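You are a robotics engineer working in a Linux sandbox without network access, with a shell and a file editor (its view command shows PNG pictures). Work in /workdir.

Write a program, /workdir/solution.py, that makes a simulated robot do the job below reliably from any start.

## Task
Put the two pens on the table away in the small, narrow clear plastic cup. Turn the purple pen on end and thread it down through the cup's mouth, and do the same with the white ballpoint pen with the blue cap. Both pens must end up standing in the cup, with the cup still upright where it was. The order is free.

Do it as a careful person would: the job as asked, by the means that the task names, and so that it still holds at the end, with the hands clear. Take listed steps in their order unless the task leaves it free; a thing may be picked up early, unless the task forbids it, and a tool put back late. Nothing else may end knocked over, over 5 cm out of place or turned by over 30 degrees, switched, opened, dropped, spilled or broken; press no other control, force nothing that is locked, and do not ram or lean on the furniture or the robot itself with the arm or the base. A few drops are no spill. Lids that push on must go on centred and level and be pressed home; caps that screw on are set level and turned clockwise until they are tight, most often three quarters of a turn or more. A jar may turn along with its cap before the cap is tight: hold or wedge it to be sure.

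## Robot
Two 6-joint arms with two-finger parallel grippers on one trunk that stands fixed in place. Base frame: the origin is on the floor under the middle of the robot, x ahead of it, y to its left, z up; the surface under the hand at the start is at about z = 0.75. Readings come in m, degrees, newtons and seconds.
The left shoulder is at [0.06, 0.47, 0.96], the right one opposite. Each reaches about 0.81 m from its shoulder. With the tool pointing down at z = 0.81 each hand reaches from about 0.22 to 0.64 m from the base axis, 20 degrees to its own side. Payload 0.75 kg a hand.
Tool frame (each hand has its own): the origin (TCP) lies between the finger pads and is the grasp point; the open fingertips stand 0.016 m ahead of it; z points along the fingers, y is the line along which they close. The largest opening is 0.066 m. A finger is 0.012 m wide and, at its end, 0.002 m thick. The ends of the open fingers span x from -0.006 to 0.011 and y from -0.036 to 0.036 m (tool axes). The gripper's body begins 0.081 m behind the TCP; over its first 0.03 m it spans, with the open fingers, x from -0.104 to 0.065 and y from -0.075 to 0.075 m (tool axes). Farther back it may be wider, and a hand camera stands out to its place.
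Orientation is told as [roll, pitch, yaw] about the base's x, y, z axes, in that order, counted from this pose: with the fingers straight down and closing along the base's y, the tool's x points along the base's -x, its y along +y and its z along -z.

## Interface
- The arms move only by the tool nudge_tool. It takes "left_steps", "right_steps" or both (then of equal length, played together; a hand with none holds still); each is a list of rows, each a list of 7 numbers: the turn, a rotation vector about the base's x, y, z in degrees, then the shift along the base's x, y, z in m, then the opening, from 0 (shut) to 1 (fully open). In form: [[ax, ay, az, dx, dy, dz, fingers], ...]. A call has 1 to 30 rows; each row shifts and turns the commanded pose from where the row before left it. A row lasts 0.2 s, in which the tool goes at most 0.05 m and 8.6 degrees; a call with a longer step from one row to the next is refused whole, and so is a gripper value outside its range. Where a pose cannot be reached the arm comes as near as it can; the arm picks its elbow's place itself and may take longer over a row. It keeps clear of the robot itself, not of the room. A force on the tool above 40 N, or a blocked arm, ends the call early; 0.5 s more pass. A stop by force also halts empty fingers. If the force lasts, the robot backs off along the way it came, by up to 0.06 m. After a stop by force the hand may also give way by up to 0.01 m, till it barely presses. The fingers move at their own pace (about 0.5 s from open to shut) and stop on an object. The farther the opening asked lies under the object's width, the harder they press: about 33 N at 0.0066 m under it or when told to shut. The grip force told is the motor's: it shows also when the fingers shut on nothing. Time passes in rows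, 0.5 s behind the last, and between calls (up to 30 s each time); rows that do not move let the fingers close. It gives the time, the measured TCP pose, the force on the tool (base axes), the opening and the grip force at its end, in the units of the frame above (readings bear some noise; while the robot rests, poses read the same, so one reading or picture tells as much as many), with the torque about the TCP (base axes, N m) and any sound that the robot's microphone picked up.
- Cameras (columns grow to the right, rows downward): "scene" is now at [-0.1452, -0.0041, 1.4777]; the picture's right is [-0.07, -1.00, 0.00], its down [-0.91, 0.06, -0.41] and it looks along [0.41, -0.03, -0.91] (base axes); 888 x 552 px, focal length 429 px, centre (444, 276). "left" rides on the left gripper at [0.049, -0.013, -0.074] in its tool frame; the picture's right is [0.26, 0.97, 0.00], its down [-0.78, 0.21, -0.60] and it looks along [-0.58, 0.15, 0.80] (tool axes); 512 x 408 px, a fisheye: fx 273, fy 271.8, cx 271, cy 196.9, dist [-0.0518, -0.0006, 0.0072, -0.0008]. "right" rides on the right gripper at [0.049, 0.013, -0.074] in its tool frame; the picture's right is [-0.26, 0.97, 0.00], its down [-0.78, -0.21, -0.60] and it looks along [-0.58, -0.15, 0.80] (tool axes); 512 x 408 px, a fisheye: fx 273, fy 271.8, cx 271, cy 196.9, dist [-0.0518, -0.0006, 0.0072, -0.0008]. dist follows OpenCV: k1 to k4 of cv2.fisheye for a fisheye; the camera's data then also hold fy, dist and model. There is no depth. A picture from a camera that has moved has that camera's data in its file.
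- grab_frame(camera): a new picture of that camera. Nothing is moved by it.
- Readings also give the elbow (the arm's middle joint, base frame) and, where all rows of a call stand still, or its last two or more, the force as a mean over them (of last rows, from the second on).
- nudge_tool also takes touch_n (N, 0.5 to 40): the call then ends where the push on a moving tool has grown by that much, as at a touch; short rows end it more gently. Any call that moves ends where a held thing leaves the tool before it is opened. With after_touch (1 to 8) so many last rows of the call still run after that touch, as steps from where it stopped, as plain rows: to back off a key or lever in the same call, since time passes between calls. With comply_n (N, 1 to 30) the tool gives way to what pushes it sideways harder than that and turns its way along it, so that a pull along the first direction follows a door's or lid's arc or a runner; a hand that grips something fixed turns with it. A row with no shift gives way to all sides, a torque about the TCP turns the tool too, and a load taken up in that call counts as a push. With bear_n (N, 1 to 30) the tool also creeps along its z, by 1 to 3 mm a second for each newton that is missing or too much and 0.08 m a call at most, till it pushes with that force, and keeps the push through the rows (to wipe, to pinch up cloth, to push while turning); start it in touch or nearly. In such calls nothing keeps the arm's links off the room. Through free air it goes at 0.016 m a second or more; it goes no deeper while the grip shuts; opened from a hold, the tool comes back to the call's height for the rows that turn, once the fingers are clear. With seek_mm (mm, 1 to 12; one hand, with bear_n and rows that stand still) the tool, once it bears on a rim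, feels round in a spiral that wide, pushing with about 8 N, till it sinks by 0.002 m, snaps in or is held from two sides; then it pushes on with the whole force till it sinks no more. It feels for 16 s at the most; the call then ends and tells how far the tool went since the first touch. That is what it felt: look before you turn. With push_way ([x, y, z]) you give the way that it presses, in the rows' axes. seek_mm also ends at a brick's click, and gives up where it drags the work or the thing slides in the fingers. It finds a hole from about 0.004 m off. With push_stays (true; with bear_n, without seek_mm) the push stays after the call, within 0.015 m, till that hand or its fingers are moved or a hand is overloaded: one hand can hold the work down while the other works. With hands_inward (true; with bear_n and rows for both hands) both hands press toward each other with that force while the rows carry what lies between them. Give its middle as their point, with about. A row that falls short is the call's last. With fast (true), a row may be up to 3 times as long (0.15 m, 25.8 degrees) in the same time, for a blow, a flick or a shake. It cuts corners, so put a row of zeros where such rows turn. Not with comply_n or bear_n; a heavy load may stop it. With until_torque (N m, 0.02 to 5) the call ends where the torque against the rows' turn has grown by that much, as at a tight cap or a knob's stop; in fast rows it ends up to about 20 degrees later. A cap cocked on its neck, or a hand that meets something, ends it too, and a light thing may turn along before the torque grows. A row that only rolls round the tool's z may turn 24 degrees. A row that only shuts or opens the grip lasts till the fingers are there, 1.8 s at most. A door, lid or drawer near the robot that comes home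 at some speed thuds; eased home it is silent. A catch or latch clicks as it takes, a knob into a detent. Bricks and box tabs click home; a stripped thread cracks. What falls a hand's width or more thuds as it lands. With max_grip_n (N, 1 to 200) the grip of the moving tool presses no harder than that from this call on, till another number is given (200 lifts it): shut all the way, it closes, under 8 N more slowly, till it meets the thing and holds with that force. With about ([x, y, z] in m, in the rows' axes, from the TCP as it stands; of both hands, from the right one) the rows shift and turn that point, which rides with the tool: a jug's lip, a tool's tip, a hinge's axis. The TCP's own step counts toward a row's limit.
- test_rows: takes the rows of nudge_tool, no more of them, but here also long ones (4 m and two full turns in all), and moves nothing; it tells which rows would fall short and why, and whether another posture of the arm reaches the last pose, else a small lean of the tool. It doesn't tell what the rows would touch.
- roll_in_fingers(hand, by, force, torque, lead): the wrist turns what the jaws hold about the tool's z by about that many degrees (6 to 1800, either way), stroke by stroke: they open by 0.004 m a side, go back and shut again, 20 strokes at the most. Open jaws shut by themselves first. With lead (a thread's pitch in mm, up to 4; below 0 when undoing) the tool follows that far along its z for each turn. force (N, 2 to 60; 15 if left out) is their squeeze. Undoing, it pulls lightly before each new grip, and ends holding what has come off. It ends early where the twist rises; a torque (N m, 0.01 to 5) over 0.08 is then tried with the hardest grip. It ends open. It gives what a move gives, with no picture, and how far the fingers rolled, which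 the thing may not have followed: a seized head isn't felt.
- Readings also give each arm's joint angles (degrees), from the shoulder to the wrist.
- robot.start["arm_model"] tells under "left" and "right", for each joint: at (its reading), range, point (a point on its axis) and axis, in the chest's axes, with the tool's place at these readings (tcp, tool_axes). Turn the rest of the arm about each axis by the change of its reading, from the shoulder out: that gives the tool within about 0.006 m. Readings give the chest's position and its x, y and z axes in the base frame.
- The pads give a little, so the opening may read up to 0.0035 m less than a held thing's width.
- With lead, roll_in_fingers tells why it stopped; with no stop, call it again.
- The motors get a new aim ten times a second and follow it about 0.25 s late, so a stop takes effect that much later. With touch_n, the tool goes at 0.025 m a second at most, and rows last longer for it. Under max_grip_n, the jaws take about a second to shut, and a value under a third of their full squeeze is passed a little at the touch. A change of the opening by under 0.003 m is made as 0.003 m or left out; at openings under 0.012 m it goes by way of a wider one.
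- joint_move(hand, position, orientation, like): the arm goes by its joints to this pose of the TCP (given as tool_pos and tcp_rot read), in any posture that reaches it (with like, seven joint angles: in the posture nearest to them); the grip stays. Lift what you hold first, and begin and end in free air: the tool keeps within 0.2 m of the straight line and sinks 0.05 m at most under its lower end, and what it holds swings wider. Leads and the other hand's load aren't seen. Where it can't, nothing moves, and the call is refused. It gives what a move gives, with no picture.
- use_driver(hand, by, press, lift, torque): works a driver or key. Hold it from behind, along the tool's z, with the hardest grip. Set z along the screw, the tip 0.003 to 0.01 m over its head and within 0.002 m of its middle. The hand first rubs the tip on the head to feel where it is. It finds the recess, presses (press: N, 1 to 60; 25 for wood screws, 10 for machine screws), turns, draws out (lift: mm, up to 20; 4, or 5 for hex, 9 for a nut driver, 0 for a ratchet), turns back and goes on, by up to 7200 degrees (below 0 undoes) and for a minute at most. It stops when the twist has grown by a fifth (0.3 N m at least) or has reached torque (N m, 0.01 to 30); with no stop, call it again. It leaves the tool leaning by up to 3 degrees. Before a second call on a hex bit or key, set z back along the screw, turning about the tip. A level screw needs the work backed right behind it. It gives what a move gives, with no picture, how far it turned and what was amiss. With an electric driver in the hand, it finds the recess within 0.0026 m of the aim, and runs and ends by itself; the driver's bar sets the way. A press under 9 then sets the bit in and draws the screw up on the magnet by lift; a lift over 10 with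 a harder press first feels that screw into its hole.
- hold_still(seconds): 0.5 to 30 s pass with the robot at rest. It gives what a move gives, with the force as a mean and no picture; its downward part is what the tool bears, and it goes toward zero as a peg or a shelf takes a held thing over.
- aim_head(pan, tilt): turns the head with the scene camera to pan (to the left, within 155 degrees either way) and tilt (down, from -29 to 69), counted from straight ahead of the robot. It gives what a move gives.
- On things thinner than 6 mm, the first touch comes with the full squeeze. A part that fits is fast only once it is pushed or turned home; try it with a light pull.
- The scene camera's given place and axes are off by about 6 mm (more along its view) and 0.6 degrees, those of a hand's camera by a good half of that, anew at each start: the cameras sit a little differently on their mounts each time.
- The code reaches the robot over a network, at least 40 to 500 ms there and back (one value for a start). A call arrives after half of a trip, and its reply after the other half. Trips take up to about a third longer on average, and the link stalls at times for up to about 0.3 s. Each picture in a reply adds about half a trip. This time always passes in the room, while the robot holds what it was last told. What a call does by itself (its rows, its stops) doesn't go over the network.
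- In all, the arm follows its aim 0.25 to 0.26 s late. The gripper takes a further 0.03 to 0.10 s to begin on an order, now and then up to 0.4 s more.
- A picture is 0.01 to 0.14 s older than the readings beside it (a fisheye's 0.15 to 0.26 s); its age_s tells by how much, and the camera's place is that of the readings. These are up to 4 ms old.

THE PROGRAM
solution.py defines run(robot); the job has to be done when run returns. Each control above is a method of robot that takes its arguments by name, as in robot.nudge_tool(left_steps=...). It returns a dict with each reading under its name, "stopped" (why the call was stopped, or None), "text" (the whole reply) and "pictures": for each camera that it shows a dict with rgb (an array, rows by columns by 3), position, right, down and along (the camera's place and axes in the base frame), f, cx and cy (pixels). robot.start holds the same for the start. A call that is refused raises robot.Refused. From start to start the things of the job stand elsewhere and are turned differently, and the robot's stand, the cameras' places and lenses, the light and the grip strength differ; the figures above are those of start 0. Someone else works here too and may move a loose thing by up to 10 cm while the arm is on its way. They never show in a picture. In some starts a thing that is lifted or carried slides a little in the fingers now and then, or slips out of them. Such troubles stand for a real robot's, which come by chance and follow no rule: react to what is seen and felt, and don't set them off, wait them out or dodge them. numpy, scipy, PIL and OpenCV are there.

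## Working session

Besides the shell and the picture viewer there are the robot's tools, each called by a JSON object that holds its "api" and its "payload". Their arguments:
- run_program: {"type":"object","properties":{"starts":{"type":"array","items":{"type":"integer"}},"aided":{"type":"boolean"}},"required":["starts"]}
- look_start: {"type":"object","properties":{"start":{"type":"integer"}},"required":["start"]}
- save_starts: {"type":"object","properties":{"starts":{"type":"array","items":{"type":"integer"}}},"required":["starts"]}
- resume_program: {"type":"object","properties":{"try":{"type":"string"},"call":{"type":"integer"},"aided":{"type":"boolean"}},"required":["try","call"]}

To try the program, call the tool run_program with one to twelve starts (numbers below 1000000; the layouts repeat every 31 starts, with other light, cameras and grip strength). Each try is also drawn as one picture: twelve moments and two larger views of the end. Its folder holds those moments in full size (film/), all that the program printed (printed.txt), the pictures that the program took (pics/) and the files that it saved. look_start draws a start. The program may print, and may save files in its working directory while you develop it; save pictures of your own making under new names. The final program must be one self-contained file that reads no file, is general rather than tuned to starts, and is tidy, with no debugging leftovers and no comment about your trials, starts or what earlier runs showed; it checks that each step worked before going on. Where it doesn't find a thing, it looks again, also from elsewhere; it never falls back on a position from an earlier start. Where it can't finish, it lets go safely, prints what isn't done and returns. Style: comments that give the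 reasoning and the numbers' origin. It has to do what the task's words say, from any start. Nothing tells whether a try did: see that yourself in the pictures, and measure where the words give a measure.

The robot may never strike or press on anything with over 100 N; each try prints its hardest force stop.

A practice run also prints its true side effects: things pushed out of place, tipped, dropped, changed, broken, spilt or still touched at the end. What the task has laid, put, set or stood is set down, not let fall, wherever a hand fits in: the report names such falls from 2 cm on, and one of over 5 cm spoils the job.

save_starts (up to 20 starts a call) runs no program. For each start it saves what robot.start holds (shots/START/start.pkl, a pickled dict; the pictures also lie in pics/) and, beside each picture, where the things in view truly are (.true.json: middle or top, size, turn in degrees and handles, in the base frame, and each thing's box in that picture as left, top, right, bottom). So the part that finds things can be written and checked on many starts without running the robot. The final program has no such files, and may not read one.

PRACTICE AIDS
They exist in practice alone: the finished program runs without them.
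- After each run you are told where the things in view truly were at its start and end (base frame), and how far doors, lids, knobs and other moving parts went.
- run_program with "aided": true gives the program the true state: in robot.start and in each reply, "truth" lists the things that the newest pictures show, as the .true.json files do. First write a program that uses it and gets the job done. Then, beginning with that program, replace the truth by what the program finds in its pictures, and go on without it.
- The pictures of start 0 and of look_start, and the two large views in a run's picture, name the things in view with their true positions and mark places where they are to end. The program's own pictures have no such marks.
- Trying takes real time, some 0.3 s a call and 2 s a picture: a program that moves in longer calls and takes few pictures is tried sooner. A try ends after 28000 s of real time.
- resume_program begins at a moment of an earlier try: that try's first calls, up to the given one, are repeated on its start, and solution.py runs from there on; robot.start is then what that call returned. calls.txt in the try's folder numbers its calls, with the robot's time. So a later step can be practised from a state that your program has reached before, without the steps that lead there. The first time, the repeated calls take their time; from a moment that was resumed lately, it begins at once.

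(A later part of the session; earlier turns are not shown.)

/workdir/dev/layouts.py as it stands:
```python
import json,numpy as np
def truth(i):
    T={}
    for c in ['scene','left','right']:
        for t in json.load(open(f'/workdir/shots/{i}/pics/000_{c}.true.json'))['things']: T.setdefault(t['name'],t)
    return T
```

```bash
cd /workdir && cat src/a_base.py src/c_plan.py
```

```text
"""Stands the purple pen and the white ballpoint in the narrow clear cup.

A pen is pinched near one end with the fingers pointing down; tipping the hand level then turns it on end.
The arm's readings put its lower end only within some centimetres, while the mouth leaves about one.
So the head's camera and the free hand's camera measure the pen against the cup itself, and the hand is
corrected till it hangs over the mouth. It is lowered to just above the floor, let go, and looked at again.
"""
import collections
import copy
import functools
import itertools

import cv2
import numpy as np
from scipy import ndimage
from scipy.optimize import least_squares
from scipy.spatial.transform import Rotation

# ---------------------------------------------------------------- measures (m, degrees, N)
# Table and gripper are as the robot's description gives them; the other sizes are those of the things themselves.
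TABLE = 0.75
UP = np.array([0.0, 0.0, 1.0])
HANDS = ("left", "right")
FULL_GAP = 0.066          # the gripper's largest opening
FINGER_AHEAD = 0.016      # fingertips ahead of the TCP
PEN_LENGTH, CAP_LENGTH = 0.145, 0.052
PEN_RADIUS = {"purple": 0.0075, "white": 0.0045}
CUP_HEIGHT, CUP_RIM, CUP_FOOT = 0.075, 0.023, 0.0193   # height and outer radii
CUP_FLOOR, CUP_WALL = 0.0035, 0.002                    # thicknesses, the wall's rounded up
CLUTTER = TABLE + 0.09    # stamp, bowl and stapler all end below this height


class Trouble(Exception):
    """A step did not work; the job looks again and starts that pen anew."""


# ---------------------------------------------------------------- geometry
def turn(vector):
    """Rotation matrix of a rotation vector in degrees."""
    return Rotation.from_rotvec(np.radians(vector)).as_matrix()


def rotvec(matrix):
    return np.degrees(Rotation.from_matrix(matrix).as_rotvec())


def rot_x(deg):
    c, s = np.cos(np.radians(deg)), np.sin(np.radians(deg))
    return np.array([[1, 0, 0], [0, c, -s], [0, s, c]])


def rot_y(deg):
    c, s = np.cos(np.radians(deg)), np.sin(np.radians(deg))
    return np.array([[c, 0, s], [0, 1, 0], [-s, 0, c]])


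def rot_z(deg):
    c, s = np.cos(np.radians(deg)), np.sin(np.radians(deg))
    return np.array([[c, -s, 0], [s, c, 0], [0, 0, 1]])


def unit(v):
    return v / np.maximum(np.linalg.norm(v, axis=-1, keepdims=True), 1e-12)


def flat(v):
    return np.asarray(v) * [1, 1, 0]


def size(v):
    return float(np.linalg.norm(v))


def bearing(v):
    return float(np.degrees(np.arctan2(v[1], v[0])))


def heading(deg):
    return rot_z(deg)[:, 0]


def angle_between(a, b):
    return float(np.degrees(np.arccos(np.clip(unit(a) @ unit(b), -1, 1))))


def swing(a, b):
    """The shortest rotation that takes direction a to direction b."""
    return turn(unit(np.cross(a, b)) * angle_between(a, b))


def pointing(azimuth, down):
    """Tool axes for fingers that point along azimuth, so far below level, and close level."""
    return rot_z(azimuth) @ rot_y(down + 90)


def segment_distance(points, a, b):
    t = np.clip((points - a) @ (b - a) / ((b - a) @ (b - a)), 0, 1)
    return np.linalg.norm(points - a - t[..., None] * (b - a), axis=-1)


# ---------------------------------------------------------------- arm kinematics
# Link lengths and joint ranges are those of robot.start["arm_model"]; its third joint is fixed
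# and is left out. The left arm's waist and roll joints count the other way round.
SHOULDER = {"left": np.array([0.06, 0.47, 0.96]), "right": np.array([0.06, -0.47, 0.96])}
MIRROR = {"left": -1, "right": 1}
UPPER_ARM, FOREARM, WRIST_TO_TCP = np.array([0.06, 0.0, 0.3]), 0.3, 0.2
JOINT_LOW = np.array([-170, -104, 2, -170, -105, -170.0])
JOINT_HIGH = np.array([170, 70, 178, 170, 126, 170.0])
# Friction holds a joint that is to turn back till its command has gone this far, by commands against readings.
# It is rounded down, since too much would overshoot. The shoulder's play is 0.02 m at the fingers.
JOINT_PLAY = np.array([0.27, 1.85, 0.7, 0.2, 0.4, 0.3])


def forward(hand, q):
    """TCP place and tool axes at these joint angles."""
    m = MIRROR[hand]
    axes = rot_z(m * q[0]) @ rot_y(q[1])
    elbow = SHOULDER[hand] + axes @ UPPER_ARM
    axes = axes @ rot_y(q[2] - 90)
    wrist = elbow + FOREARM * axes[:, 0]
    axes = axes @ rot_x(m * q[3]) @ rot_y(q[4]) @ rot_x(m * q[5]) @ rot_y(90)
    return wrist + WRIST_TO_TCP * axes[:, 2], axes


def inverse(hand, place, axes):
    """Joint angles with the elbow up and the wrist bent to its positive side, or None.

    Rows cannot take the wrist through its straight position, so all postures keep to that side."""
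    m = MIRROR[hand]
    wrist = place - WRIST_TO_TCP * axes[:, 2] - SHOULDER[hand]
    upper = size(UPPER_ARM)
    cos_bend = (wrist @ wrist - upper ** 2 - FOREARM ** 2) / (2 * upper * FOREARM)
    if abs(cos_bend) > 1:
        return None
    bend, crank = np.arccos(cos_bend), np.arctan2(UPPER_ARM[0], UPPER_ARM[2])
    lean = np.arctan2(size(wrist[:2]), wrist[2]) - np.arctan2(FOREARM * np.sin(bend), upper + FOREARM * cos_bend)
    shoulder, elbow = np.degrees([lean - crank, bend + crank])
    rest = (rot_z(bearing(wrist)) @ rot_y(shoulder + elbow - 90)).T @ axes @ rot_y(-90)
    roll = np.degrees(np.arctan2(rest[1, 0], -rest[2, 0]))
    rest = rot_x(-roll) @ rest
    pitch, spin = np.degrees([np.arctan2(-rest[2, 0], rest[0, 0]), np.arctan2(-rest[1, 2], rest[1, 1])])
    q = np.array([m * bearing(wrist), shoulder, elbow, m * roll, pitch, m * spin])
    return q if np.all(q >= JOINT_LOW) and np.all(q <= JOINT_HIGH) else None


def within_reach(hand, place, axes):
    """This place, drawn toward the shoulder if the arm would be straight there (wrist at 0.606 m)."""
    wrist = place - WRIST_TO_TCP * axes[:, 2] - SHOULDER[hand]
    return place - unit(wrist) * max(0.0, size(wrist) - 0.601)


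def strain(hand, place, axes):
    """0 where the arm reaches this pose with room for corrections, 1 at the last that is allowed, else inf."""
    q = inverse(hand, place, axes)
    if q is None:
        return np.inf
    stretch = size(place - WRIST_TO_TCP * axes[:, 2] - SHOULDER[hand])
    to_end = min(*(q - JOINT_LOW)[[1, 3, 5]], *(JOINT_HIGH - q))
    # The last allowed: the arm 0.011 m short of straight, the wrist bent 12 degrees, a joint 4 degrees from its end.
    worst = max(0, (stretch - 0.54) / 0.055, (25 - q[4]) / 13, (18 - to_end) / 14)
    return worst ** 2 if worst <= 1 else np.inf


# ---------------------------------------------------------------- one arm
class Arm:
    """Keeps book of the commanded pose (aim), which the rows of nudge_tool count from."""

    def __init__(self, robot, hand, readings):
        self.robot, self.hand, self.readings = robot, hand, readings
        self.aim, self.aim_axes = self.place, self.axes
        self.opening = min(1.0, self.gap / FULL_GAP)
        self.held = None          # the pen in the fingers, in tool axes
        self.slack = np.zeros(6)  # where each joint's command stands in its play, from the middle

    @property
    def place(self):
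        return np.array(self.readings[self.hand + "_tool_pos"])

    @property
    def axes(self):
        roll, pitch, yaw = self.readings[self.hand + "_tcp_rot"]
        return rot_z(yaw) @ rot_y(pitch) @ rot_x(roll) @ np.diag([-1.0, 1.0, -1.0])

    @property
    def joints(self):
        return np.delete(np.array(self.readings[self.hand + "_joint angles"], float), 2)

    @property
    def gap(self):
        return self.readings[self.hand + "_finger_gap"]

    @property
    def push(self):
        """The upward force on the tool."""
        return self.readings[self.hand + "_force"][2]

    def play(self, poses, step=0.04, rest=0, **options):
        """Command these (place, axes) poses one after the other, at most step and 8 degrees a row."""
        rows = []
        for place, axes in poses:
            place = within_reach(self.hand, place, axes)
            twist, shift = rotvec(axes @ self.aim_axes.T), place - self.aim
            n = int(max(size(shift) / step, size(twist) / 8)) + 1
            rows += [[*map(float, twist / n), *map(float, shift / n), self.opening]] * n
            start, end = inverse(self.hand, self.aim, self.aim_axes), inverse(self.hand, place, axes)
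            if start is not None and end is not None:
                self.slack = np.clip(self.slack + end - start, -JOINT_PLAY / 2, JOINT_PLAY / 2)
            self.aim, self.aim_axes = place, axes
        rows += [[0.0] * 6 + [self.opening]] * rest
        for first in range(0, len(rows), 30):
            try:
                reply = self.robot.nudge_tool(**{self.hand + "_steps": rows[first:first + 30]}, **options)
                self.readings.update(reply)
                fault = reply["stopped"] or ("out of reach" if "out of reach" in reply["text"] else None)
            except self.robot.Refused as refusal:
                fault = str(refusal)
            if self.held is not None and self.gap < self.held.radius:  # half the pen's width
                self.held, fault = None, "the pen has slipped out"
            if fault:
                # After a stop the robot commands about the pose that it has got to.
                self.aim, self.aim_axes = self.place, self.axes
                raise Trouble(f"{self.hand} arm: {fault}")

    def shift(self, by, step=0.03):
        self.play([(self.aim + by, self.aim_axes)], step)

    def glide(self, by, step, twist=np.zeros(3)):
        """Shift and turn with the joints' play taken up first, so that all of them start together."""
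        poses = []
        place, axes = self.aim, self.aim_axes
        start, end = inverse(self.hand, place, axes), inverse(self.hand, place + by, turn(twist) @ axes)
        if start is not None and end is not None:
            taut = np.where(np.abs(end - start) > 0.07, np.sign(end - start) * JOINT_PLAY / 2, self.slack)
            place, axes = forward(self.hand, start + taut - self.slack)
            poses = [(place, axes)]
        self.play(poses + [(place + by, turn(twist) @ axes)], step, rest=1)

    def sweep(self, postures):
        """Move evenly in the joints through these postures: no joint runs into its end that way."""
        poses = []
        for start, end in zip(postures, postures[1:]):
            fine = [forward(self.hand, q) for q in np.linspace(start, end, 21)]
            # The fastest twentieth sets the pace: 0.035 m or 7.5 degrees a row, and 9 degrees in a joint.
            pace = max(max(size(b[0] - a[0]) / 0.035, size(rotvec(b[1] @ a[1].T)) / 7.5)
                       for a, b in zip(fine, fine[1:]))
            n = int(max(20 * pace, np.abs(end - start).max() / 9)) + 1
            poses += [forward(self.hand, q) for q in np.linspace(start, end, n + 1)[1:]]
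        self.play(poses, rest=1)

    def joint_move(self, place, axes):
        roll_pitch_yaw = Rotation.from_matrix(axes @ np.diag([-1.0, 1.0, -1.0])).as_euler("xyz", degrees=True)
        q = inverse(self.hand, place, axes)
        like = {} if q is None else {"like": np.insert(q, 2, 0).tolist()}
        try:
            self.readings.update(self.robot.joint_move(
                hand=self.hand, position=place.tolist(), orientation=roll_pitch_yaw.tolist(), **like))
        except self.robot.Refused as refusal:
            raise Trouble(f"{self.hand} arm: {refusal}")
        self.aim, self.aim_axes = self.place, self.axes

    def go(self, place, axes, point=np.zeros(3), step=0.015, rounds=2):
        """Bring the readings to this pose; what counts is point (tool axes).

        The tool rests some millimetres off its command, so what is missing is added to that."""
        for _ in range(rounds):
            miss = place + axes @ point - self.place - self.axes @ point
            twist = rotvec(axes @ self.axes.T)
            if size(miss) < 0.0015 and size(twist) < 1.2:  # friction allows no finer steps
                break
            if size(self.aim - self.place) > 0.05:  # twice what sag and play account for
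                raise Trouble(f"{self.hand} arm: it does not follow")
            self.glide(place - self.place, step, twist)

    def fingers(self, gap, rest=3, **options):
        self.opening = float(min(1.0, gap / FULL_GAP))
        self.play([], rest=rest, **options)

    def touch_down(self):
        """Sink in small steps till the table pushes back, then take the load off the fingertips.

        On the way down the joints' friction reads as a push of 4 to 8 N, so the table's push is counted
        from the last step on which the tool still sank. Each step beyond the touch adds about 3 N."""
        free = 8.0
        for _ in range(18):
            height = self.place[2]
            self.glide(-0.0025 * UP, 0.01)
            if self.place[2] < height - 0.0012:
                free = np.clip(self.push, 4, 14)
            if self.push > free + 6:
                break
        else:
            raise Trouble(f"{self.hand} arm: no table felt")
        # Fingers that bear on the table catch on it as they shut. Friction keeps them down till the push reads -6 N.
        for _ in range(5):
            self.shift(0.003 * UP)
            if self.push < 4:
                break


# ---------------------------------------------------------------- plans
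GRIP_FROM_MIDDLE = 0.054  # 0.018 m under the upper end: the fingers stay 0.05 m over the rim
PEN_AHEAD = 0.011         # a pen picked off the table lies so far ahead of the TCP
OPEN_GAP = 0.036          # 0.01 m of play on each side of the thicker pen
HOVER = 0.11              # the fingertips clear the clutter from here
OVER_PENS = 0.18          # over the table: 0.03 m above a pen that stands in the cup
LET_GO = 0.006            # over the cup's floor; the cameras tell heights to about 0.004 m

# Balls (x, y, z, radius; tool axes) round the fingers, the rail, both cameras and the wrist.
HAND_BALLS = np.array([(0, side * y, z, r) for side in (-1, 1) for y, z, r in
                       [(0.019, 0.008, 0.008), (0.025, -0.02, 0.015), (0.033, -0.055, 0.022), (0.052, -0.1, 0.03)]]
                      + [(0, 0, -0.1, 0.035), (0.045, 0, -0.088, 0.026), (-0.08, 0, -0.11, 0.03),
                         (0, 0, -0.15, 0.04), (0, 0, -0.2, 0.04)])

Grasp = collections.namedtuple("Grasp", "cost hand end slant")


def balls(place, axes, held=None):
    """Middles and radii of the balls round a hand and its pen."""
    local = HAND_BALLS
    if held is not None:
        local = np.vstack([local, np.column_stack([np.linspace(*held.ends(), 7), np.full(7, 0.01)])])
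    return place + local[:, :3] @ axes.T, local[:, 3]


def cup_room(points, radii, cup, filled):
    """Least distance of these balls from the cup and from where a pen in it may lean."""
    room = segment_distance(points, cup, cup + (CUP_HEIGHT - 0.01) * UP) - CUP_RIM
    if filled:
        # Its top may lie 0.035 m off the cup's axis.
        room = np.minimum(room, segment_distance(points, cup, cup + (PEN_LENGTH - 0.02) * UP) - 0.035)
    return float(np.min(room - radii))


def route(hand, start, goal, held, cup):
    """Postures from start to goal, with the shoulder raised on the way as far as clutter and cup ask."""
    def room(q):
        points, radii = balls(*forward(hand, q), held)
        over_clutter = np.min(points[:, 2] - radii) - CLUTTER
        return over_clutter if cup is None else min(over_clutter, cup_room(points, radii, cup, True) - 0.015)

    def shortfall(postures):
        # The ends themselves may be tighter than the 0.025 m that the way in between is to keep.
        legs = [min(room(q) for q in np.linspace(a, b, 25)) for a, b in zip(postures, postures[1:])]
        wanted = [min(room(start), 0.025) - 0.005, 0.025, min(room(goal), 0.025) - 0.005]
        return max(0.0, *np.subtract(wanted, legs))

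    shoulder = np.eye(6)[1]
    lifts = sorted(itertools.product((0, 8, 16, 26, 38), repeat=2), key=sum)
    return min(([start, start - a * shoulder, goal - b * shoulder, goal] for a, b in lifts), key=shortfall)


def grasp_pose(pen, end, slant):
    """Tool pose on a lying pen; end * axis is to point down later.

    The fingers slant toward that end, so that the wrist is higher than the TCP once the pen is upright.
    That end lies on the side of the small camera, which then hangs less deep than the large one would."""
    down = end * pen.axis
    axes = pointing(bearing(-down), 90 + slant)
    return flat(pen.middle - GRIP_FROM_MIDDLE * down - PEN_AHEAD * axes[:, 2]) + (TABLE + FINGER_AHEAD) * UP, axes


def held_pen(kind, end, slant):
    """The pen in tool axes after such a grasp."""
    down = rot_y(-slant)[:, 0]
    return Pen(kind, PEN_AHEAD * UP + GRIP_FROM_MIDDLE * down, end * down)


def lower_end(held):
    """In tool axes; it is the end on the tool's +x side."""
    return held.middle + PEN_LENGTH / 2 * np.sign(held.axis[0]) * held.axis


def carrying(held, tip, up, axes):
    """The tool pose nearest to these axes with the held pen's lower end at tip and the pen along up."""
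    axes = swing(axes @ (held.middle - lower_end(held)), up) @ axes
    return tip - axes @ lower_end(held), axes


def waiting_tip(cup, azimuth):
    """Where the pen waits, upright, while the cup is looked at: far enough aside not to hide it."""
    return cup + OVER_PENS * UP - 0.11 * heading(azimuth)


def tight(room):
    """The cost of a gap: 1 at a touch, and falling off over the 0.003 m that a pen's place is uncertain by."""
    return np.exp(-room / 0.003)


def over_first(floors, ups, radius, other, azimuth, slant):
    """Cost of holding the second pen on these lines, and how far over the floor it is let go.

    A finger that bears on the first pen's top levers the cup over, so it has to pass beside it or stop above it."""
    grip, top = PEN_LENGTH / 2 + GRIP_FROM_MIDDLE, other.ends()[1]
    to_top = top - floors - grip * ups
    behind = FINGER_AHEAD - PEN_AHEAD - to_top @ heading(azimuth)
    # A finger is a wedge: for each metre behind its tip it is 0.27 m thicker and reaches 0.17 m deeper.
    beside = np.abs(to_top @ heading(azimuth + 90)) - radius - 0.005 - 0.27 * behind.clip(0)
    room = np.maximum(-behind, beside) - other.radius
    underside = -0.007 + behind.clip(0) * (np.tan(np.radians(slant)) + ups @ heading(azimuth) - 0.17)
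    needed = np.maximum(to_top[..., 2] - underside + 0.003, LET_GO)
    cost = np.minimum(tight(room), ((needed - LET_GO) / 0.015) ** 2)
    return cost, np.where(room < 0.003, needed, LET_GO)


def approaches(hand, kind, end, slant, cup, standing, eye):
    """(cost, azimuth) of the ways for this hand to hold its pen in the cup, the best first.

    Coming straight from the shoulder the wrist would be straight, and the rail would hide the pen from eye."""
    held, ways = held_pen(kind, end, slant), []
    for aside in (12, 18, 24, 32, 42, -18, -28):
        azimuth = bearing(cup - SHOULDER[hand]) + MIRROR[hand] * aside
        level = pointing(azimuth, 0)
        # The loaded wrist sags, so the tool may have to be tipped up by 12 degrees to stand the pen upright.
        tipped = unit(UP - 0.2 * heading(azimuth))
        poses = [carrying(held, tip, up, level) for up in (UP, tipped)
                 for tip in (cup + 0.005 * heading(azimuth), cup + OVER_PENS * UP, waiting_tip(cup, azimuth))]
        points, radii = balls(*poses[1])
        in_sight = np.min(segment_distance(points, eye, cup + (OVER_PENS + 0.03) * UP) - radii)
        cost = max(strain(hand, *pose) for pose in poses) + abs(aside - 22) / 60 + max(0, 1 - in_sight / 0.02)
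        for other in standing:
            floor = CUP_FLOOR * UP - 0.008 * unit(flat(other.middle))
            cost += 0.6 * over_first(floor, UP, held.radius, other, azimuth, slant)[0]
        ways.append((cost, azimuth))
    return sorted(way for way in ways if np.isfinite(way[0]))


def grasp_cost(hand, pen, end, slant, cup, standing, others):
    """What speaks against this grasp: the arm's reach, and the cup or another pen near the hand.

    Costs only rank the choices; 1 is about as bad as a pose at the edge of the arm's reach."""
    place, axes = grasp_pose(pen, end, slant)
    cost = max(strain(hand, place, axes), strain(hand, place + HOVER * UP, axes)) + abs(slant - 10) / 30
    points, radii = balls(place, axes)
    rooms = [cup_room(*balls(place + h * UP, axes), cup, bool(standing)) for h in (0, 0.035, 0.07, HOVER)]
    rooms += [np.min(segment_distance(points, *other.ends()) - radii) - other.radius + 0.012 for other in others]
    return cost + 2 * max(0, 1 - min(rooms) / 0.045) ** 2 if min(rooms) > 0.004 else np.inf


def grasps(pen, cup, standing, others, view):
    """The ways to pick this pen up, the best first. One after which that hand cannot reach the cup costs 10 more."""
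    found = []
    for hand, end, slant in itertools.product(HANDS, (1, -1), (5, 10, 18, 28)):
        cost = grasp_cost(hand, pen, end, slant, cup, standing, others)
        if np.isfinite(cost):
            ways = approaches(hand, pen.kind, end, slant, cup, standing, view.position)
            # What is not bare wood under the low parts of the hand may be in its way.
            points, radii = balls(*grasp_pose(pen, end, slant))
            under = flat(points[points[:, 2] - radii < CLUTTER]) + TABLE * UP
            under = under[segment_distance(under, *pen.ends()) > 0.016]
            cost += 0.25 * np.sum(1 - sample(view.bare, view.project(under)))
            # With the blue cap down, the end that has to find the mouth is plain to see.
            cost += 0.5 * (pen.kind == "white" and end < 0)
            found.append(Grasp(cost + (ways[0][0] if ways else 10), hand, end, slant))
    return sorted(found)


def free_place(hand, kind, end, slant, cup, standing, others, view):
    """A bare place where this hand can lay its pen, and from where it is best taken to the cup."""
    places = []
    for x, y, azimuth in itertools.product(np.arange(0.3, 0.56, 0.04), np.arange(-0.28, 0.29, 0.04), range(0, 360, 45)):
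        pen = Pen(kind, np.array([x, y, TABLE + PEN_RADIUS[kind]]), heading(azimuth))
        patch = (np.linspace(-0.11, 0.11, 30)[:, None, None] * pen.axis  # the pen with 0.04 m all round it
                 + np.linspace(-0.05, 0.05, 15)[:, None] * heading(azimuth + 90))
        covered = 1 - sample(view.bare, view.project(pen.middle + patch)).mean()
        if covered < 0.1 and segment_distance(cup, *pen.ends()) > 0.08:
            cost = 30 * covered + grasp_cost(hand, pen, end, slant, cup, standing, others)
            places += [(cost + 3 * abs(y), pen)] if np.isfinite(cost) else []
    places = [(cost + min([g.cost for g in grasps(pen, cup, standing, others, view)] + [20]), pen)
              for cost, pen in sorted(places, key=lambda place: place[0])[:30]]
    return min(places, key=lambda place: place[0])[1] if places else None


def lookouts(hand, cup):
    """Poses from which this hand's camera sees the cup and a pen above it between the open fingers."""
    poses = []
    for aside, height in ((10, 0.19), (28, 0.2), (-8, 0.22), (0, 0.17)):
        axes = pointing(bearing(cup - SHOULDER[hand]) + MIRROR[hand] * aside, 64)
        # The camera sits 0.013 m off the middle, so the gap between the fingers shows what lies a bit aside.
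        place = cup + height * UP - 0.155 * unit(flat(axes[:, 2])) + MIRROR[hand] * 0.012 * axes[:, 1]
        for back in (0, 0.04, 0.08, 0.12):
            if strain(hand, place - back * unit(flat(axes[:, 2])), axes) < np.inf:
                poses.append((place - back * unit(flat(axes[:, 2])), axes))
                break
    return poses


def inner_radius(height):
    return CUP_FOOT - CUP_WALL + (CUP_RIM - CUP_FOOT) * height / CUP_HEIGHT


def first_stand(radius, azimuth):
    """(entry in the mouth, place on the floor, direction) for the first pen, counted from the cup's foot.

    It goes through the middle of the mouth toward the wall at azimuth, which leaves room for the second pen.
    It keeps the cameras' error, 0.0045 m, from the wall: a cup that is pushed over springs back and flings it.
    A pen stands on its flat end; should it fall, its slight lean takes it to that wall."""
    out = heading(azimuth)
    return CUP_HEIGHT * UP, (CUP_FLOOR + LET_GO) * UP + (inner_radius(0) - radius - 0.0045) * out, unit(UP + 0.03 * out)


def second_stand(radius, other, azimuth, slant):
    """The same for the second pen: the line that keeps best clear of the wall and the first pen, fingers included."""
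    ticks, leans = np.arange(-0.012, 0.0121, 0.0015), np.arange(-0.16, 0.161, 0.04)
    x, y, a, b = (g.ravel() for g in np.meshgrid(ticks, ticks, leans, leans))
    floors, ups = np.column_stack([x, y, np.full(len(x), CUP_FLOOR)]), np.column_stack([a, b, np.ones(len(x))])
    cost, heights = over_first(floors, ups, radius, other, azimuth, slant)
    cost += 12 * (a ** 2 + b ** 2)
    # Brushing the wall or the other pen does no harm, but a pen that lands on the rim tips the cup.
    for height, weight in ((CUP_FLOOR, 1), (CUP_HEIGHT, 10)):
        off = np.linalg.norm(flat(floors + (height - CUP_FLOOR) * ups), axis=1)
        cost += weight * tight(inner_radius(height) - radius - off)
    for height in np.linspace(0.01, PEN_LENGTH, 8):
        cost += 0.25 * tight(segment_distance(floors + height * ups, *other.ends()) - other.radius - radius)
    best = cost.argmin()
    floor, up = floors[best], ups[best]
    return floor + (CUP_HEIGHT - CUP_FLOOR) * up, floor + heights[best] * up, unit(up)
```

```bash
cd /workdir && cat src/d_job.py
```

```text
# ---------------------------------------------------------------- the job
class Job:
    """One hand carries a pen; the other hand's camera and the scene camera guide it into the cup."""

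    def __init__(self, robot):
        self.robot, self.readings = robot, dict(robot.start)
        self.arms = {hand: Arm(robot, hand, self.readings) for hand in HANDS}
        self.cup = None           # the middle of the cup's foot
        self.scene = None         # the last scene picture with both arms parked
        self.put_in = {}          # by kind, the pens that have left the table, as last known; counted from self.cup
        self.seen_in = []         # the kinds of pen that were seen standing in the cup at the last look
        self.grasp = None         # how the pen in hand was picked up
        self.as_it_lay = None     # and from where
        self.next_azimuth = None  # from where the second pen is going to come
        self.watcher = None       # (hand, shift, twist, cup's score) of the camera that is anchored on the cup
        self.failures = collections.Counter()

    @property
    def standing(self):
        return list(self.put_in.values())

    # ------------------------------------------------------------ moving
    def travel(self, arm, place, axes):
        goal = inverse(arm.hand, place, axes)
        if goal is None:
            raise Trouble(f"{arm.hand} arm: no posture for the next pose")
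        if arm.joints[4] < 0:  # the wrist has flipped over; only joint_move brings it back
            above = arm.place + 0.05 * UP
            arm.joint_move(above, pointing(bearing(above - SHOULDER[arm.hand]), 70))
        start = inverse(arm.hand, arm.aim, arm.aim_axes)
        arm.sweep(route(arm.hand, arm.joints if start is None else start, goal, arm.held, self.cup))

    def park(self, *arms):
        """Straight ahead of its shoulder an arm hides nothing of the middle of the table."""
        for arm in arms or self.arms.values():
            place = SHOULDER[arm.hand] + [0.27, 0, 0.05]
            if size(arm.aim - place) > 0.005:
                self.travel(arm, place, pointing(0, 90))

    def back_off(self, arm):
        """Leave table and cup from wherever the hand is: a held pen straight up, empty fingers up and backward."""
        if arm.held is None:
            arm.fingers(max(arm.gap, 0.027))
            arm.glide(0.035 * UP - 0.03 * arm.axes[:, 2], 0.01)
        points, radii = balls(arm.place, arm.axes, arm.held)
        rise = TABLE + (OVER_PENS if arm.held else HOVER) - np.min(points[:, 2] - radii)
        while rise > 0.005 and inverse(arm.hand, arm.aim + rise * UP, arm.aim_axes) is None:
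            rise -= 0.01
        if rise > 0.005:
            arm.glide(rise * UP, 0.02)

    # ------------------------------------------------------------ looking
    def look(self, camera):
        return View(self.robot.grab_frame(camera=camera)["pictures"][camera])

    def table_views(self):
        """The scene picture; if that does not do, pictures from each hand over the table.

        Tipped 65 degrees down, a hand's camera sees the table from 0.03 to 0.35 m ahead clear of the fingers."""
        yield self.scene
        for x, arm in itertools.product((0.35, 0.25), self.arms.values()):
            if arm.held is None:
                arm.opening, side = 1.0, MIRROR[arm.hand]
                self.travel(arm, np.array([x, -0.15 * side, 1.02]), pointing(25 * side, 65))
                view = self.look(arm.hand)
                self.park(arm)
                yield view

    def survey(self):
        """Park the arms, take the scene picture and find the cup."""
        self.park()
        self.scene = self.look("scene")
        for view in self.table_views():
            # The cup scores 0.55 to 0.85, other things and bare wood up to 0.45.
            cup, score = find_cup(view, np.array([0.48, 0, TABLE]), 0.32)
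            if view is not self.scene:  # the lamp's glare can pass for a cup here, so the scene picture has to agree
                cup, scene_score = find_cup(self.scene, cup, 0.04)
                score = (score + scene_score) / 2
            elif self.cup is not None and score < 0.6:  # pens in the cup lower its score
                near, near_score = find_cup(view, self.cup, 0.015)
                cup, score = (near, near_score + 0.15) if near_score + 0.15 > score else (cup, score)
            if score > 0.47:
                self.cup = cup
                return
        self.failures["search"] += 1
        raise Trouble("no upright cup is to be seen")

    def cup_has_moved(self):
        """Someone may have moved the cup: follows it, unless an arm hides it."""
        cup, score = find_cup(self.look("scene"), self.cup, 0.14)
        if score < 0.5:  # the search spans the 0.1 m that it may be moved by, so it is hidden
            return False
        moved, self.cup = size(cup - self.cup) > 0.015, cup
        return moved

    def lying_pen(self, kind):
        for view in self.table_views():
            pen = find_lying(view, kind, self.cup)
            if pen is not None:
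                return pen
        return None

    def watch(self, hand, skip=0):
        """Set this hand's camera on the cup. Glare beside the cup spoils the fit, so it tries several places."""
        arm, poses = self.arms[hand], lookouts(hand, self.cup)
        arm.opening = 1.0

        def anchored(pose):
            self.travel(arm, *pose)
            view = self.look(hand)
            mended, score = anchor(view, self.cup)
            self.watcher = hand, mended.position - view.position, rotvec(mended.axes @ view.axes.T), score
            return score

        scores = []
        for k in range(len(poses)):
            scores.append(anchored(poses[(k + skip) % len(poses)]))
            if scores[-1] > 0.45:  # a clear view scores 0.5 to 0.8, one with glare half as much
                return
        if max(scores, default=0) < 0.25 or anchored(poses[(np.argmax(scores) + skip) % len(poses)]) < 0.22:
            raise Trouble(f"the {hand} camera does not find the cup")

    def cup_views(self):
        """New pictures from the watching hand and the head. They follow the cup if it was nudged."""
        hand, shift, twist, score = self.watcher
        views = [self.look(hand).moved(shift, twist), self.look("scene")]
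        cup = fit_cup(views, self.cup)
        if cup_score(views[0], cup, 2.5) < 0.5 * score:
            raise Trouble("the cup is no longer as it stood")
        self.cup = cup
        return views

    def inspect(self):
        """Find out which of the pens that have left the table stand in the cup, and how."""
        self.seen_in = []
        views = self.cup_views()
        for kind, last in self.put_in.items():
            pen = find_standing(views, last, self.cup)
            if pen:
                self.put_in[kind] = pen
                self.seen_in.append(kind)

    def see_held(self, arm, reach, lean, views_needed, weight):
        """Measure the held pen against the cup. Its place in the tool then takes in sag and slip alike."""
        pen, seen = measure(self.cup_views(), arm.held.out_of(arm.place, arm.axes), reach, lean)
        if len(seen) < views_needed:
            raise Trouble(f"the {pen.kind} pen is not to be seen in the hand")
        old, new = arm.held, pen.into(arm.place, arm.axes)
        arm.held = Pen(pen.kind, weight * new.middle + (1 - weight) * old.middle,
                       weight * new.axis + (1 - weight) * old.axis)

    # ------------------------------------------------------------ picking up
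    def choose(self, pens):
        """The next pen and its grasp.

        The pen that a filled cup would hinder more goes first; else the white one, which the purple one would hide."""
        choices = []
        for pen in pens:
            others = [other for other in pens if other is not pen]
            now = grasps(pen, self.cup, self.standing, others, self.scene)
            later = [grasps(other, self.cup, [upright(pen.kind)], [], self.scene)[:1] for other in others]
            if now:
                grasp = min(now, key=lambda g: g.cost + 0.7 * self.failures[pen.kind, g.hand, g.end])
                cost = grasp.cost + sum(g[0].cost if g else 20 for g in later) + (pen.kind == "purple")
                choices.append((cost, pen, grasp, later))
        if not choices:
            self.failures["search"] += 1
            raise Trouble("no pen is seen where a hand can take it")
        _, pen, grasp, later = min(choices, key=lambda choice: choice[0])
        hand = later[0][0].hand if later and later[0] else grasp.hand
        self.next_azimuth = bearing(self.cup - SHOULDER[hand]) + MIRROR[hand] * 22
        return pen, grasp

    def pick(self, pen, grasp):
        arm, planned = self.arms[grasp.hand], pen
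        place, axes = grasp_pose(pen, grasp.end, grasp.slant)
        arm.opening = OPEN_GAP / FULL_GAP
        self.travel(arm, place + HOVER * UP, axes)
        if self.cup_has_moved():
            raise Trouble("the cup has been moved")
        # The hand's own camera sees the pen as it lies to the fingers, whatever the readings are off by.
        for height, reach in ((0.04, 0.04), (0.035, 0.025), (0.035, 0.025), (0.035, 0.025)):
            last, (pen, seen) = pen, measure([self.look(arm.hand)], pen, reach, 16, resting=True)
            if not seen:
                self.failures[pen.kind, grasp.hand, grasp.end] += 1
                raise Trouble(f"the {pen.kind} pen is not seen where it lay")
            if size(pen.middle - planned.middle) > 0.035 and not np.isfinite(
                    grasp_cost(arm.hand, pen, grasp.end, grasp.slant, self.cup, self.standing, [])):
                raise Trouble(f"the {pen.kind} pen has been moved")
            place, axes = grasp_pose(pen, grasp.end, grasp.slant)
            if height < 0.04 and size(pen.middle - last.middle) < 0.01:
                break
            arm.go(place + height * UP, axes, step=0.02)
        arm.go(place + 0.012 * UP, axes, step=0.01)
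        arm.touch_down()
        arm.fingers(0, rest=6, max_grip_n=22)  # two thirds of the full squeeze is ample for a pen
        if abs(arm.gap - 2 * pen.radius) > 0.0045:  # the pads give by up to 0.0035 m
            self.failures[pen.kind, grasp.hand, grasp.end] += 1
            raise Trouble(f"the fingers have missed the {pen.kind} pen")
        arm.held, self.grasp, self.as_it_lay = held_pen(pen.kind, grasp.end, grasp.slant), grasp, pen
        arm.glide(HOVER * UP, 0.02)

    def lay_down(self, arm):
        """Put the held pen on a bare part of the table, from where it can be taken better; else back where it lay."""
        self.park()
        self.scene = self.look("scene")
        kind, end, slant = arm.held.kind, self.grasp.end, self.grasp.slant
        others = [find_lying(self.scene, other, self.cup) for other in PEN_RADIUS if other != kind]
        pen = free_place(arm.hand, kind, end, slant, self.cup, self.standing, [p for p in others if p], self.scene)
        place, axes = grasp_pose(pen or self.as_it_lay, end, slant)
        self.travel(arm, place + HOVER * UP, axes)
        arm.go(place + 0.012 * UP, axes)
        arm.touch_down()
        arm.held = None
        self.back_off(arm)

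    # ------------------------------------------------------------ putting in
    def bring(self, arm, tries):
        """Turn the pen on end beside the cup. Returns the hand's azimuth, or None if it cannot reach the cup."""
        for _ in range(3):
            ways = approaches(arm.hand, arm.held.kind, self.grasp.end, self.grasp.slant,
                              self.cup, self.standing, self.scene.position)
            if not ways:
                return None
            azimuth = ways[tries % min(len(ways), 3)][1]
            self.travel(arm, *carrying(arm.held, waiting_tip(self.cup, azimuth), UP, pointing(azimuth, 0)))
            if not self.cup_has_moved():
                return azimuth
        raise Trouble("the cup does not stay in one place")

    def steer(self, arm, tip, up, azimuth, **options):
        """Hold the pen along up with its lower end at tip, which counts from the cup's foot."""
        low, top = self.held_ends(arm)
        if angle_between(top - low, up) < 1.5:  # within the cameras' error; chasing that would swing the lower end
            up = top - low
        arm.go(*carrying(arm.held, self.cup + tip, up, pointing(azimuth, 0)), lower_end(arm.held), **options)

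    def held_ends(self, arm):
        return arm.held.out_of(arm.place - self.cup, arm.axes).ends()

    def line_up(self, arm, entry, up, inward, azimuth):
        """Bring the pen to rest over its entry in the mouth, coming in along inward, clear of a first pen's top."""
        # Sag can put the lower end 0.035 m and the pen 15 degrees off the readings, so the first look
        # is taken above all that could be hit.
        high, over = flat(entry) - 0.03 * inward + OVER_PENS * UP, entry + 0.018 * up
        self.steer(arm, high, up, azimuth, step=0.025, rounds=1)
        self.see_held(arm, 0.04, 24, views_needed=2, weight=1)
        self.steer(arm, high, up, azimuth, rounds=1)
        self.steer(arm, over + 0.4 * (high - over), up, azimuth)
        self.see_held(arm, 0.025, 14, views_needed=2, weight=1)
        for allowed in (0.002, 0.0025, 0.003, 0.0035, 0.004):  # the entry is 0.006 m or more clear of the rim
            self.steer(arm, over, up, azimuth, step=0.008)
            # Down here the first pen may hide this one from a camera. Looks scatter by 0.002 m, so they are averaged.
            self.see_held(arm, 0.016, 8, views_needed=1, weight=0.6)
            low, top = self.held_ends(arm)
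            if size(flat(low - over)) < allowed and abs(low[2] - over[2]) < 0.008 and angle_between(top - low, up) < 3:
                return
        raise Trouble(f"the {arm.held.kind} pen does not come to rest over the mouth")

    def thread(self, arm, entry, floor, up, azimuth):
        """Lower the pen through the mouth in steps of 0.01 m at most, till it is down or the hand is held up."""
        inside = entry - 0.015 * up
        tips = [*np.linspace(entry + 0.018 * up, inside, 5)[1:], *np.linspace(inside, floor, 7)[1:]]
        for k, tip in enumerate(tips):
            self.steer(arm, tip, up, azimuth, step=0.005, rounds=1)
            lag = self.held_ends(arm)[0][2] - tip[2]
            if lag > 0.007 and arm.push > 8:  # more than the joints' friction accounts for
                arm.shift(lag * UP)
                arm.glide(0.004 * UP, 0.01)
                if tip[2] + lag > CUP_FLOOR + 0.035:
                    raise Trouble(f"the {arm.held.kind} pen is held up on its way down")
                return
            if k == 3:  # only a check: in the cup, the readings tell the pen's place better than the cameras
                pen, seen = measure(self.cup_views(), arm.held.out_of(arm.place, arm.axes), 0.025, 10)
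                if len(seen) == 2 and size(flat(pen.ends()[0] - self.cup)) > CUP_RIM:
                    raise Trouble(f"the {pen.kind} pen has missed the mouth")

    def insert(self, arm, azimuth, tries):
        self.watch(next(hand for hand in HANDS if hand != arm.hand), tries)
        if self.standing:
            self.inspect()
            entry, floor, up = second_stand(arm.held.radius, self.standing[0], azimuth, self.grasp.slant)
            low, top = self.standing[0].ends()
            inward = unit(flat(0.25 * low + 0.75 * top - entry))
        else:
            entry, floor, up = first_stand(arm.held.radius, self.next_azimuth)
            inward = heading(azimuth)
        self.line_up(arm, entry, up, inward, azimuth)
        self.thread(arm, entry, floor, up, azimuth)
        self.put_in[arm.held.kind] = Pen(arm.held.kind, flat(floor) + upright(arm.held.kind).middle, UP)
        arm.held = None
        arm.fingers(arm.gap + 0.012, rest=4)  # no wider: the other pen may be near
        arm.glide(0.035 * UP - 0.035 * heading(azimuth), 0.008)
        arm.shift(0.06 * UP - 0.04 * heading(azimuth))
        self.park(arm)
        self.inspect()

    # ------------------------------------------------------------ the whole
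    def fetch(self):
        """Find the pens and pick one up. One that is not on the table may well have slipped into the cup."""
        self.survey()
        lying = {kind: None if kind in self.seen_in else self.lying_pen(kind) for kind in PEN_RADIUS}
        self.put_in = {kind: self.put_in.get(kind, upright(kind)) for kind in lying if lying[kind] is None}
        if len(self.put_in) > len(self.seen_in):
            tries = self.failures["search"]
            self.watch(sorted(HANDS, key=lambda hand: size(self.cup - SHOULDER[hand]))[tries % 2], tries // 2)
            self.inspect()
            self.park()
        if len(self.seen_in) < 2:
            self.failures["insert"] = 0
            self.pick(*self.choose([pen for pen in lying.values() if pen]))

    def deliver(self, arm):
        """Take the held pen to the cup. After three tries, or if this hand cannot get there, it is grasped anew."""
        tries = self.failures["insert"]
        self.failures["insert"] += 1
        if tries:
            self.survey()
        azimuth = self.bring(arm, tries) if tries < 3 else None
        if azimuth is None:
            self.failures[arm.held.kind, arm.hand, self.grasp.end] += 1
            self.lay_down(arm)
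        else:
            self.insert(arm, azimuth, tries)

    def holder(self):
        return next((arm for arm in self.arms.values() if arm.held), None)

    def clear_away(self):
        for arm in self.arms.values():
            try:
                if arm.place[2] < 1.0 or arm.held:
                    self.back_off(arm)
                self.park(arm)
            except Trouble as trouble:
                print(trouble)

    def do(self):
        self.robot.aim_head(pan=0, tilt=50)  # the whole table, with the cup near the picture's middle
        for _ in range(30):  # four steps if nothing goes wrong
            try:
                if self.holder():
                    self.deliver(self.holder())
                else:
                    self.fetch()
            except Trouble as trouble:
                print("Starting this step anew:", trouble)
                self.clear_away()
            if len(self.seen_in) == 2 or self.failures["search"] >= 3:
                break
        try:
            if self.holder():
                self.lay_down(self.holder())
        except Trouble as trouble:
            print(trouble)
        self.clear_away()
        for kind in PEN_RADIUS:
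            done = kind in self.seen_in
            print(f"The {kind} pen stands in the cup." if done else f"Not done: the {kind} pen is not seen in the cup.")


def run(robot):
    Job(robot).do()
```

```bash
cd /workdir && cat dev/mock.py && cat dev/logger.py && cat runs/016_start126/out.txt | cut -c1-220 | tail -60; ls runs/016_start126
```

```text
import inspect,glob,sys,time,pickle
sys.path.insert(0,'/workdir/dev')
for f in sorted(glob.glob('/workdir/src/[abcd]_*.py')): exec(compile(open(f).read(),f,'exec'))
from layouts import truth
np.set_printoptions(precision=1,suppress=True,linewidth=200)
NAME={'purple':'gel pen','white':'ballpoint pen'}
class R:
    class Refused(Exception): pass
    def __init__(s,i,move=None):
        s.start=pickle.load(open(f'/workdir/shots/{i}/start.pkl','rb'));T=truth(i)
        s.cup=np.array(T['water measure']['centre']);s.cup[2]=.75
        s.pens={k:Pen(k,np.array(T[n]['centre']),heading(T[n]['yaw']+90)) for k,n in NAME.items()}
        if move: move(s)
        s.pose={h:(Arm(None,h,s.start).place,Arm(None,h,s.start).axes) for h in HANDS};s.cmd=dict(s.pose);s.gap={h:.066 for h in HANDS};s.held={}
        s.clutter=[(np.array(t['centre']),np.array(t['size'])/2,rot_z(t['yaw']),n) for n,t in T.items() if n not in ('water measure',*NAME.values()) and 'centre' in t and 'size' in t and t['size'][2]>.012];s.near=(9,'');s.rows=0;s.calls=0;s.pics=0;s.minpitch=180;s.maxstep=0;s.bad=0;s.low=9;s.q={h:inverse(h,*s.pose[h]) for h in HANDS};s.between=9;s.maxz=0;s.minx=9
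    def aim_head(s,**k): return {}
    def grab_frame(s,camera): s.pics+=1;return {'pictures':s.start['pictures']}
    def nudge_tool(s,**k):
        h='left' if 'left_steps' in k else 'right';s.calls+=1
        for r in k[h+'_steps']:
            assert size(r[:3])<=8.6 and size(r[3:6])<=.05
            p,M=s.cmd[h];p=p+r[3:6];M=turn(r[:3])@M;s.cmd[h]=p,M;s.rows+=1
            q=inverse(h,p,M)
            if q is not None:
                W=np.array([.3,2.2,.8,.3,.5,.35]);q=np.clip(s.q[h],q-W/2+[0,1,0,0,0,0],q+W/2+[0,1,0,0,0,0]);p,M=forward(h,q)
            s.pose[h]=p,M
            if q is None: s.bad+=1
            else:
                s.minpitch=min(s.minpitch,q[4]);s.maxstep=max(s.maxstep,abs(q-s.q[h]).max());s.q[h]=q
            g=r[6]*.066
            if g==0 and h not in s.held:
                for kk,pen in s.pens.items():
                    if segment_distance(p,*pen.ends())<.02:
                        L=pen.into(p,M);a=rot_y(-8)@L.axis if False else L.axis;s.held[h]=L
            if h in s.held:
                if g>2*s.held[h].radius: del s.held[h]
                else:
                    g=2*s.held[h].radius;s.pens[s.held[h].kind]=s.held[h].out_of(p,M);s.maxz=max(s.maxz,p[2]);s.minx=min(s.minx,p[0])
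            s.gap[h]=g
            (a,ra),(b,rb)=[balls(*s.pose[x],s.held.get(x)) for x in HANDS]
            pts,rr=balls(p,M,s.held.get(h))
            for c,hs,Rm,n in s.clutter:
                dd=np.linalg.norm((abs((pts-c)@Rm)-hs).clip(0),axis=1)-rr
                if 'bowl' in n: dd=np.hypot((np.linalg.norm(flat(pts-c),axis=1)-.12).clip(0),(pts[:,2]-.825).clip(0))-rr
                if dd.min()<s.near[0]: s.near=(dd.min(),f"{n} {h} ball {dd.argmin()} z {pts[dd.argmin(),2]-rr[dd.argmin()]:.3f} off {size(flat(pts[dd.argmin()]-c)):.3f} "+'/'.join(x.function for x in inspect.stack(0)[2:5]))
            s.between=min(s.between,(np.linalg.norm(a[:,None]-b,axis=-1)-ra[:,None]-rb).min())
        o={'stopped':None,'text':''}
        for h in HANDS:
            p,M=s.pose[h]
            o.update({h+'_tool_pos':np.maximum(p,[-9,-9,.766]),h+'_tcp_rot':Rotation.from_matrix(M@np.diag([-1.,1,-1])).as_euler('xyz',degrees=True),h+'_finger_gap':s.gap[h],h+'_force':[0,0,max(0,.766-p[2])*1300+4],h+'_joint angles':np.insert(s.q[h],2,0)})
        return o
def find_cup(v,m,sp): return r.cup.copy(),.8
def fit_cup(v,f): return r.cup.copy()
def cup_score(*a): return .8
def anchor(v,f): return v,.8
def find_lying(v,k,c): p=r.pens[k];return Pen(k,p.middle,p.axis) if p.middle[2]<.77 else None
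def measure(vs,e,reach,lean,resting=False):
    p=r.pens[e.kind];return Pen(e.kind,p.middle,p.axis),[{'purple':.1}]*len(vs)*int(size(p.middle-e.middle)<.05)
def find_standing(v,k,c):
    k=k.kind;p=r.pens[k];return Pen(k,p.middle-c,p.axis) if size(flat(p.middle-c))<.02 and p.middle[2]<.85 else None
View.bare=np.ones((552,888),np.float32)
if __name__=='__main__':
  for i in map(int,sys.argv[1:]) if sys.argv[1:] else range(31):
    r=R(i);t=time.time();msgs=[];_print=__builtins__.print
    print=lambda *a:msgs.append(' '.join(map(str,a)))
    run(r);print=_print
    print(i,'rows',r.rows,'calls',r.calls,'pics',r.pics,'pitch %.0f step %.0f bad %d between %.3f maxz %.2f minx %.2f'%(r.minpitch,r.maxstep,r.bad,r.between,r.maxz,r.minx),'%.3f %s'%r.near,[m for m in msgs if 'stands' not in m][:3],'%.0fs'%(time.time()-t))


import pickle as _pk, builtins as _bi, inspect as _in, traceback as _tb
_out=open('out.txt','w');_S={}
_NAME={'purple':'gel pen','white':'ballpoint pen','cup':'water measure'}
def _p(*a):
    _bi.print('[%d]'%len(_S['r'].log),*a,file=_out);_out.flush()
def print(*a,**k):
    _p('PRINT',*a);_bi.print(len(_S['r'].log),*[str(x)[:160] for x in a])
class _Log:
    def __init__(s,r): s._r=r;s.start=r.start;s.Refused=r.Refused;s.log=[];s.T={}
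    def __getattr__(s,n):
        def f(**kw):
            o=getattr(s._r,n)(**kw)
            tag='/'.join(x.function for x in _in.stack(0)[1:8][::-1] if x.function not in('f','w','fetch','deliver','do','step','run','_run','look','play','<module>'))
            s.log.append((n,tag,kw,o))
            for t in o.get('truth') or []: s.T[t['name']]=t
            if o.get('stopped'): _p('STOP',o['stopped'][:200])
            return o
        return f
def _tr(k):
    T=_S['r'].T
    if _NAME[k] not in T or _NAME['cup'] not in T or 'centre' not in T[_NAME[k]] or 'centre' not in T[_NAME['cup']]: return None
    c=np.array(T[_NAME['cup']]['centre']);c[2]=.75
    return np.array(T[_NAME[k]]['centre'])-c
def _wrap(name,show):
    f=globals()[name]
    def w(*a,**k):
        o=f(*a,**k);show(o,*a,**k);return o
    globals()[name]=w
def _m(o,views,e,reach,lean,resting=False):
    if _in.stack(0)[2].function=='find_lying': return
    p,seen=o;j=_S['j'];sn=[[round(x*1e3) for x in y.values()] for y in seen]
    if resting and abs(e.axis[2])<.1: _p('hover',p.kind,'d',(p.middle-e.middle)*1e3,'turn %.1f'%(bearing(p.axis)-bearing(e.axis)),sn);return
    t=_tr(p.kind);lo,hi=p.ends()
    _p(_in.stack(0)[2].function,p.kind,'tip',(lo-j.cup)*1e3,'lean',np.degrees((hi-lo)[:2]/(hi-lo)[2]),'dtip',(lo-e.ends()[0])*1e3,sn,'' if t is None else 'ERR %s'%((p.middle-j.cup-t)*1e3),'cup',j.cup[:2]*1e3)
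_wrap('measure',_m)
_wrap('anchor',lambda o,v,f:_p('anchor %.2f'%o[1],(o[0].position-v.position)*1e3,rotvec(o[0].axes@v.axes.T)))
_wrap('find_cup',lambda o,v,m,s:_p('cup %.2f'%o[1],o[0][:2]*1e3,s))
_wrap('second_stand',lambda o,r,ot,az,sl:_p('second',o[0][:2]*1e3,o[1]*1e3,np.degrees(o[2][:2]),'az',round(az)))
_pick=Job.pick
def _pk2(s,pen,g):
    _p('pick',pen.kind,pen.middle[:2]*1e3,g);_pick(s,pen,g);_p('gap',s.arms[g.hand].gap)
Job.pick=_pk2
def run(robot):
    np.set_printoptions(suppress=True,linewidth=200,precision=1)
    r=_S['r']=_Log(robot);j=_S['j']=Job(r)
    try: j.do()
    except Exception: _p(_tb.format_exc());raise
    finally: _pk.dump((r.start,r.log),open('log.pkl','wb'))
[4] cup 0.68 [366.4  -6.4] 0.32
[4] pick white [420.3  96.3] Grasp(cost=np.float32(1.4136586), hand='left', end=-1, slant=5)
[6] cup 0.69 [366.2  -6.5] 0.14
[7] hover white d [-3.9 -8.1  0. ] turn -0.5 [[48, 39]]
[10] hover white d [0.3 1.9 0. ] turn 0.0 [[48, 33]]
[26] gap 0.0091
[28] cup 0.70 [366.4  -6.4] 0.14
[30] anchor 0.66 [ 6.4 -7.  -3. ] [ 1.8  2.9 -2.6]
[33] see_held white tip [  6.3  28.3 179. ] lean [ 1.2 -1.6] dtip [ 0.6 -0.6  0.6] [[48, 63], [51, 87]]  cup [366.4  -6.2]
[38] see_held white tip [  0.6  11.3 126.4] lean [ 1.9 -1.5] dtip [ 0.4 -0.   0.6] [[48, 39], [54, 87]]  cup [366.5  -6.2]
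[41] see_held white tip [ 0.5 -1.  91.7] lean [ 0.4 -1.6] dtip [ 0.1 -0.2 -0.7] [[48, 57], [57, 87]]  cup [366.6  -6. ]
[47] thread white tip [ 0.9 -0.2 59.4] lean [-0.2 -1.1] dtip [ 0.1 -0.6 -1.4] [[51, 87], [51, 87]]  cup [366.6  -6.1]
[59] find_standing white tip [ 3.1 -7.3  3.5] lean [ 0. -1.] dtip [ 3.1 -7.3 -0. ] [[54, 66], [57, 60]]  cup [366.2  -6.3]
[59] find_standing white tip [  0.  -13.2   3.5] lean [2.9 4.4] dtip [  0.  -13.2  -0. ] [[0, 39], [0, 84]]  cup [366.2  -6.3]
[59] find_standing white tip [ 3.  -7.4  3.5] lean [ 0.1 -1. ] dtip [ 1.5  0.7 -0. ] [[54, 66], [57, 60]]  cup [366.2  -6.3]
[61] cup 0.66 [366.6  -6.4] 0.32
[61] PRINT Starting this step anew: no pen is seen where a hand can take it
[62] cup 0.67 [366.5  -6.3] 0.32
[62] PRINT Starting this step anew: no pen is seen where a hand can take it
[63] cup 0.67 [366.4  -6.4] 0.32
[63] PRINT Starting this step anew: no pen is seen where a hand can take it
[63] PRINT Not done: the purple pen is not seen in the cup.
[63] PRINT The white pen stands in the cup.
calls.txt
film
film.png
log.pkl
out.txt
pics
printed.txt
solution.py
```

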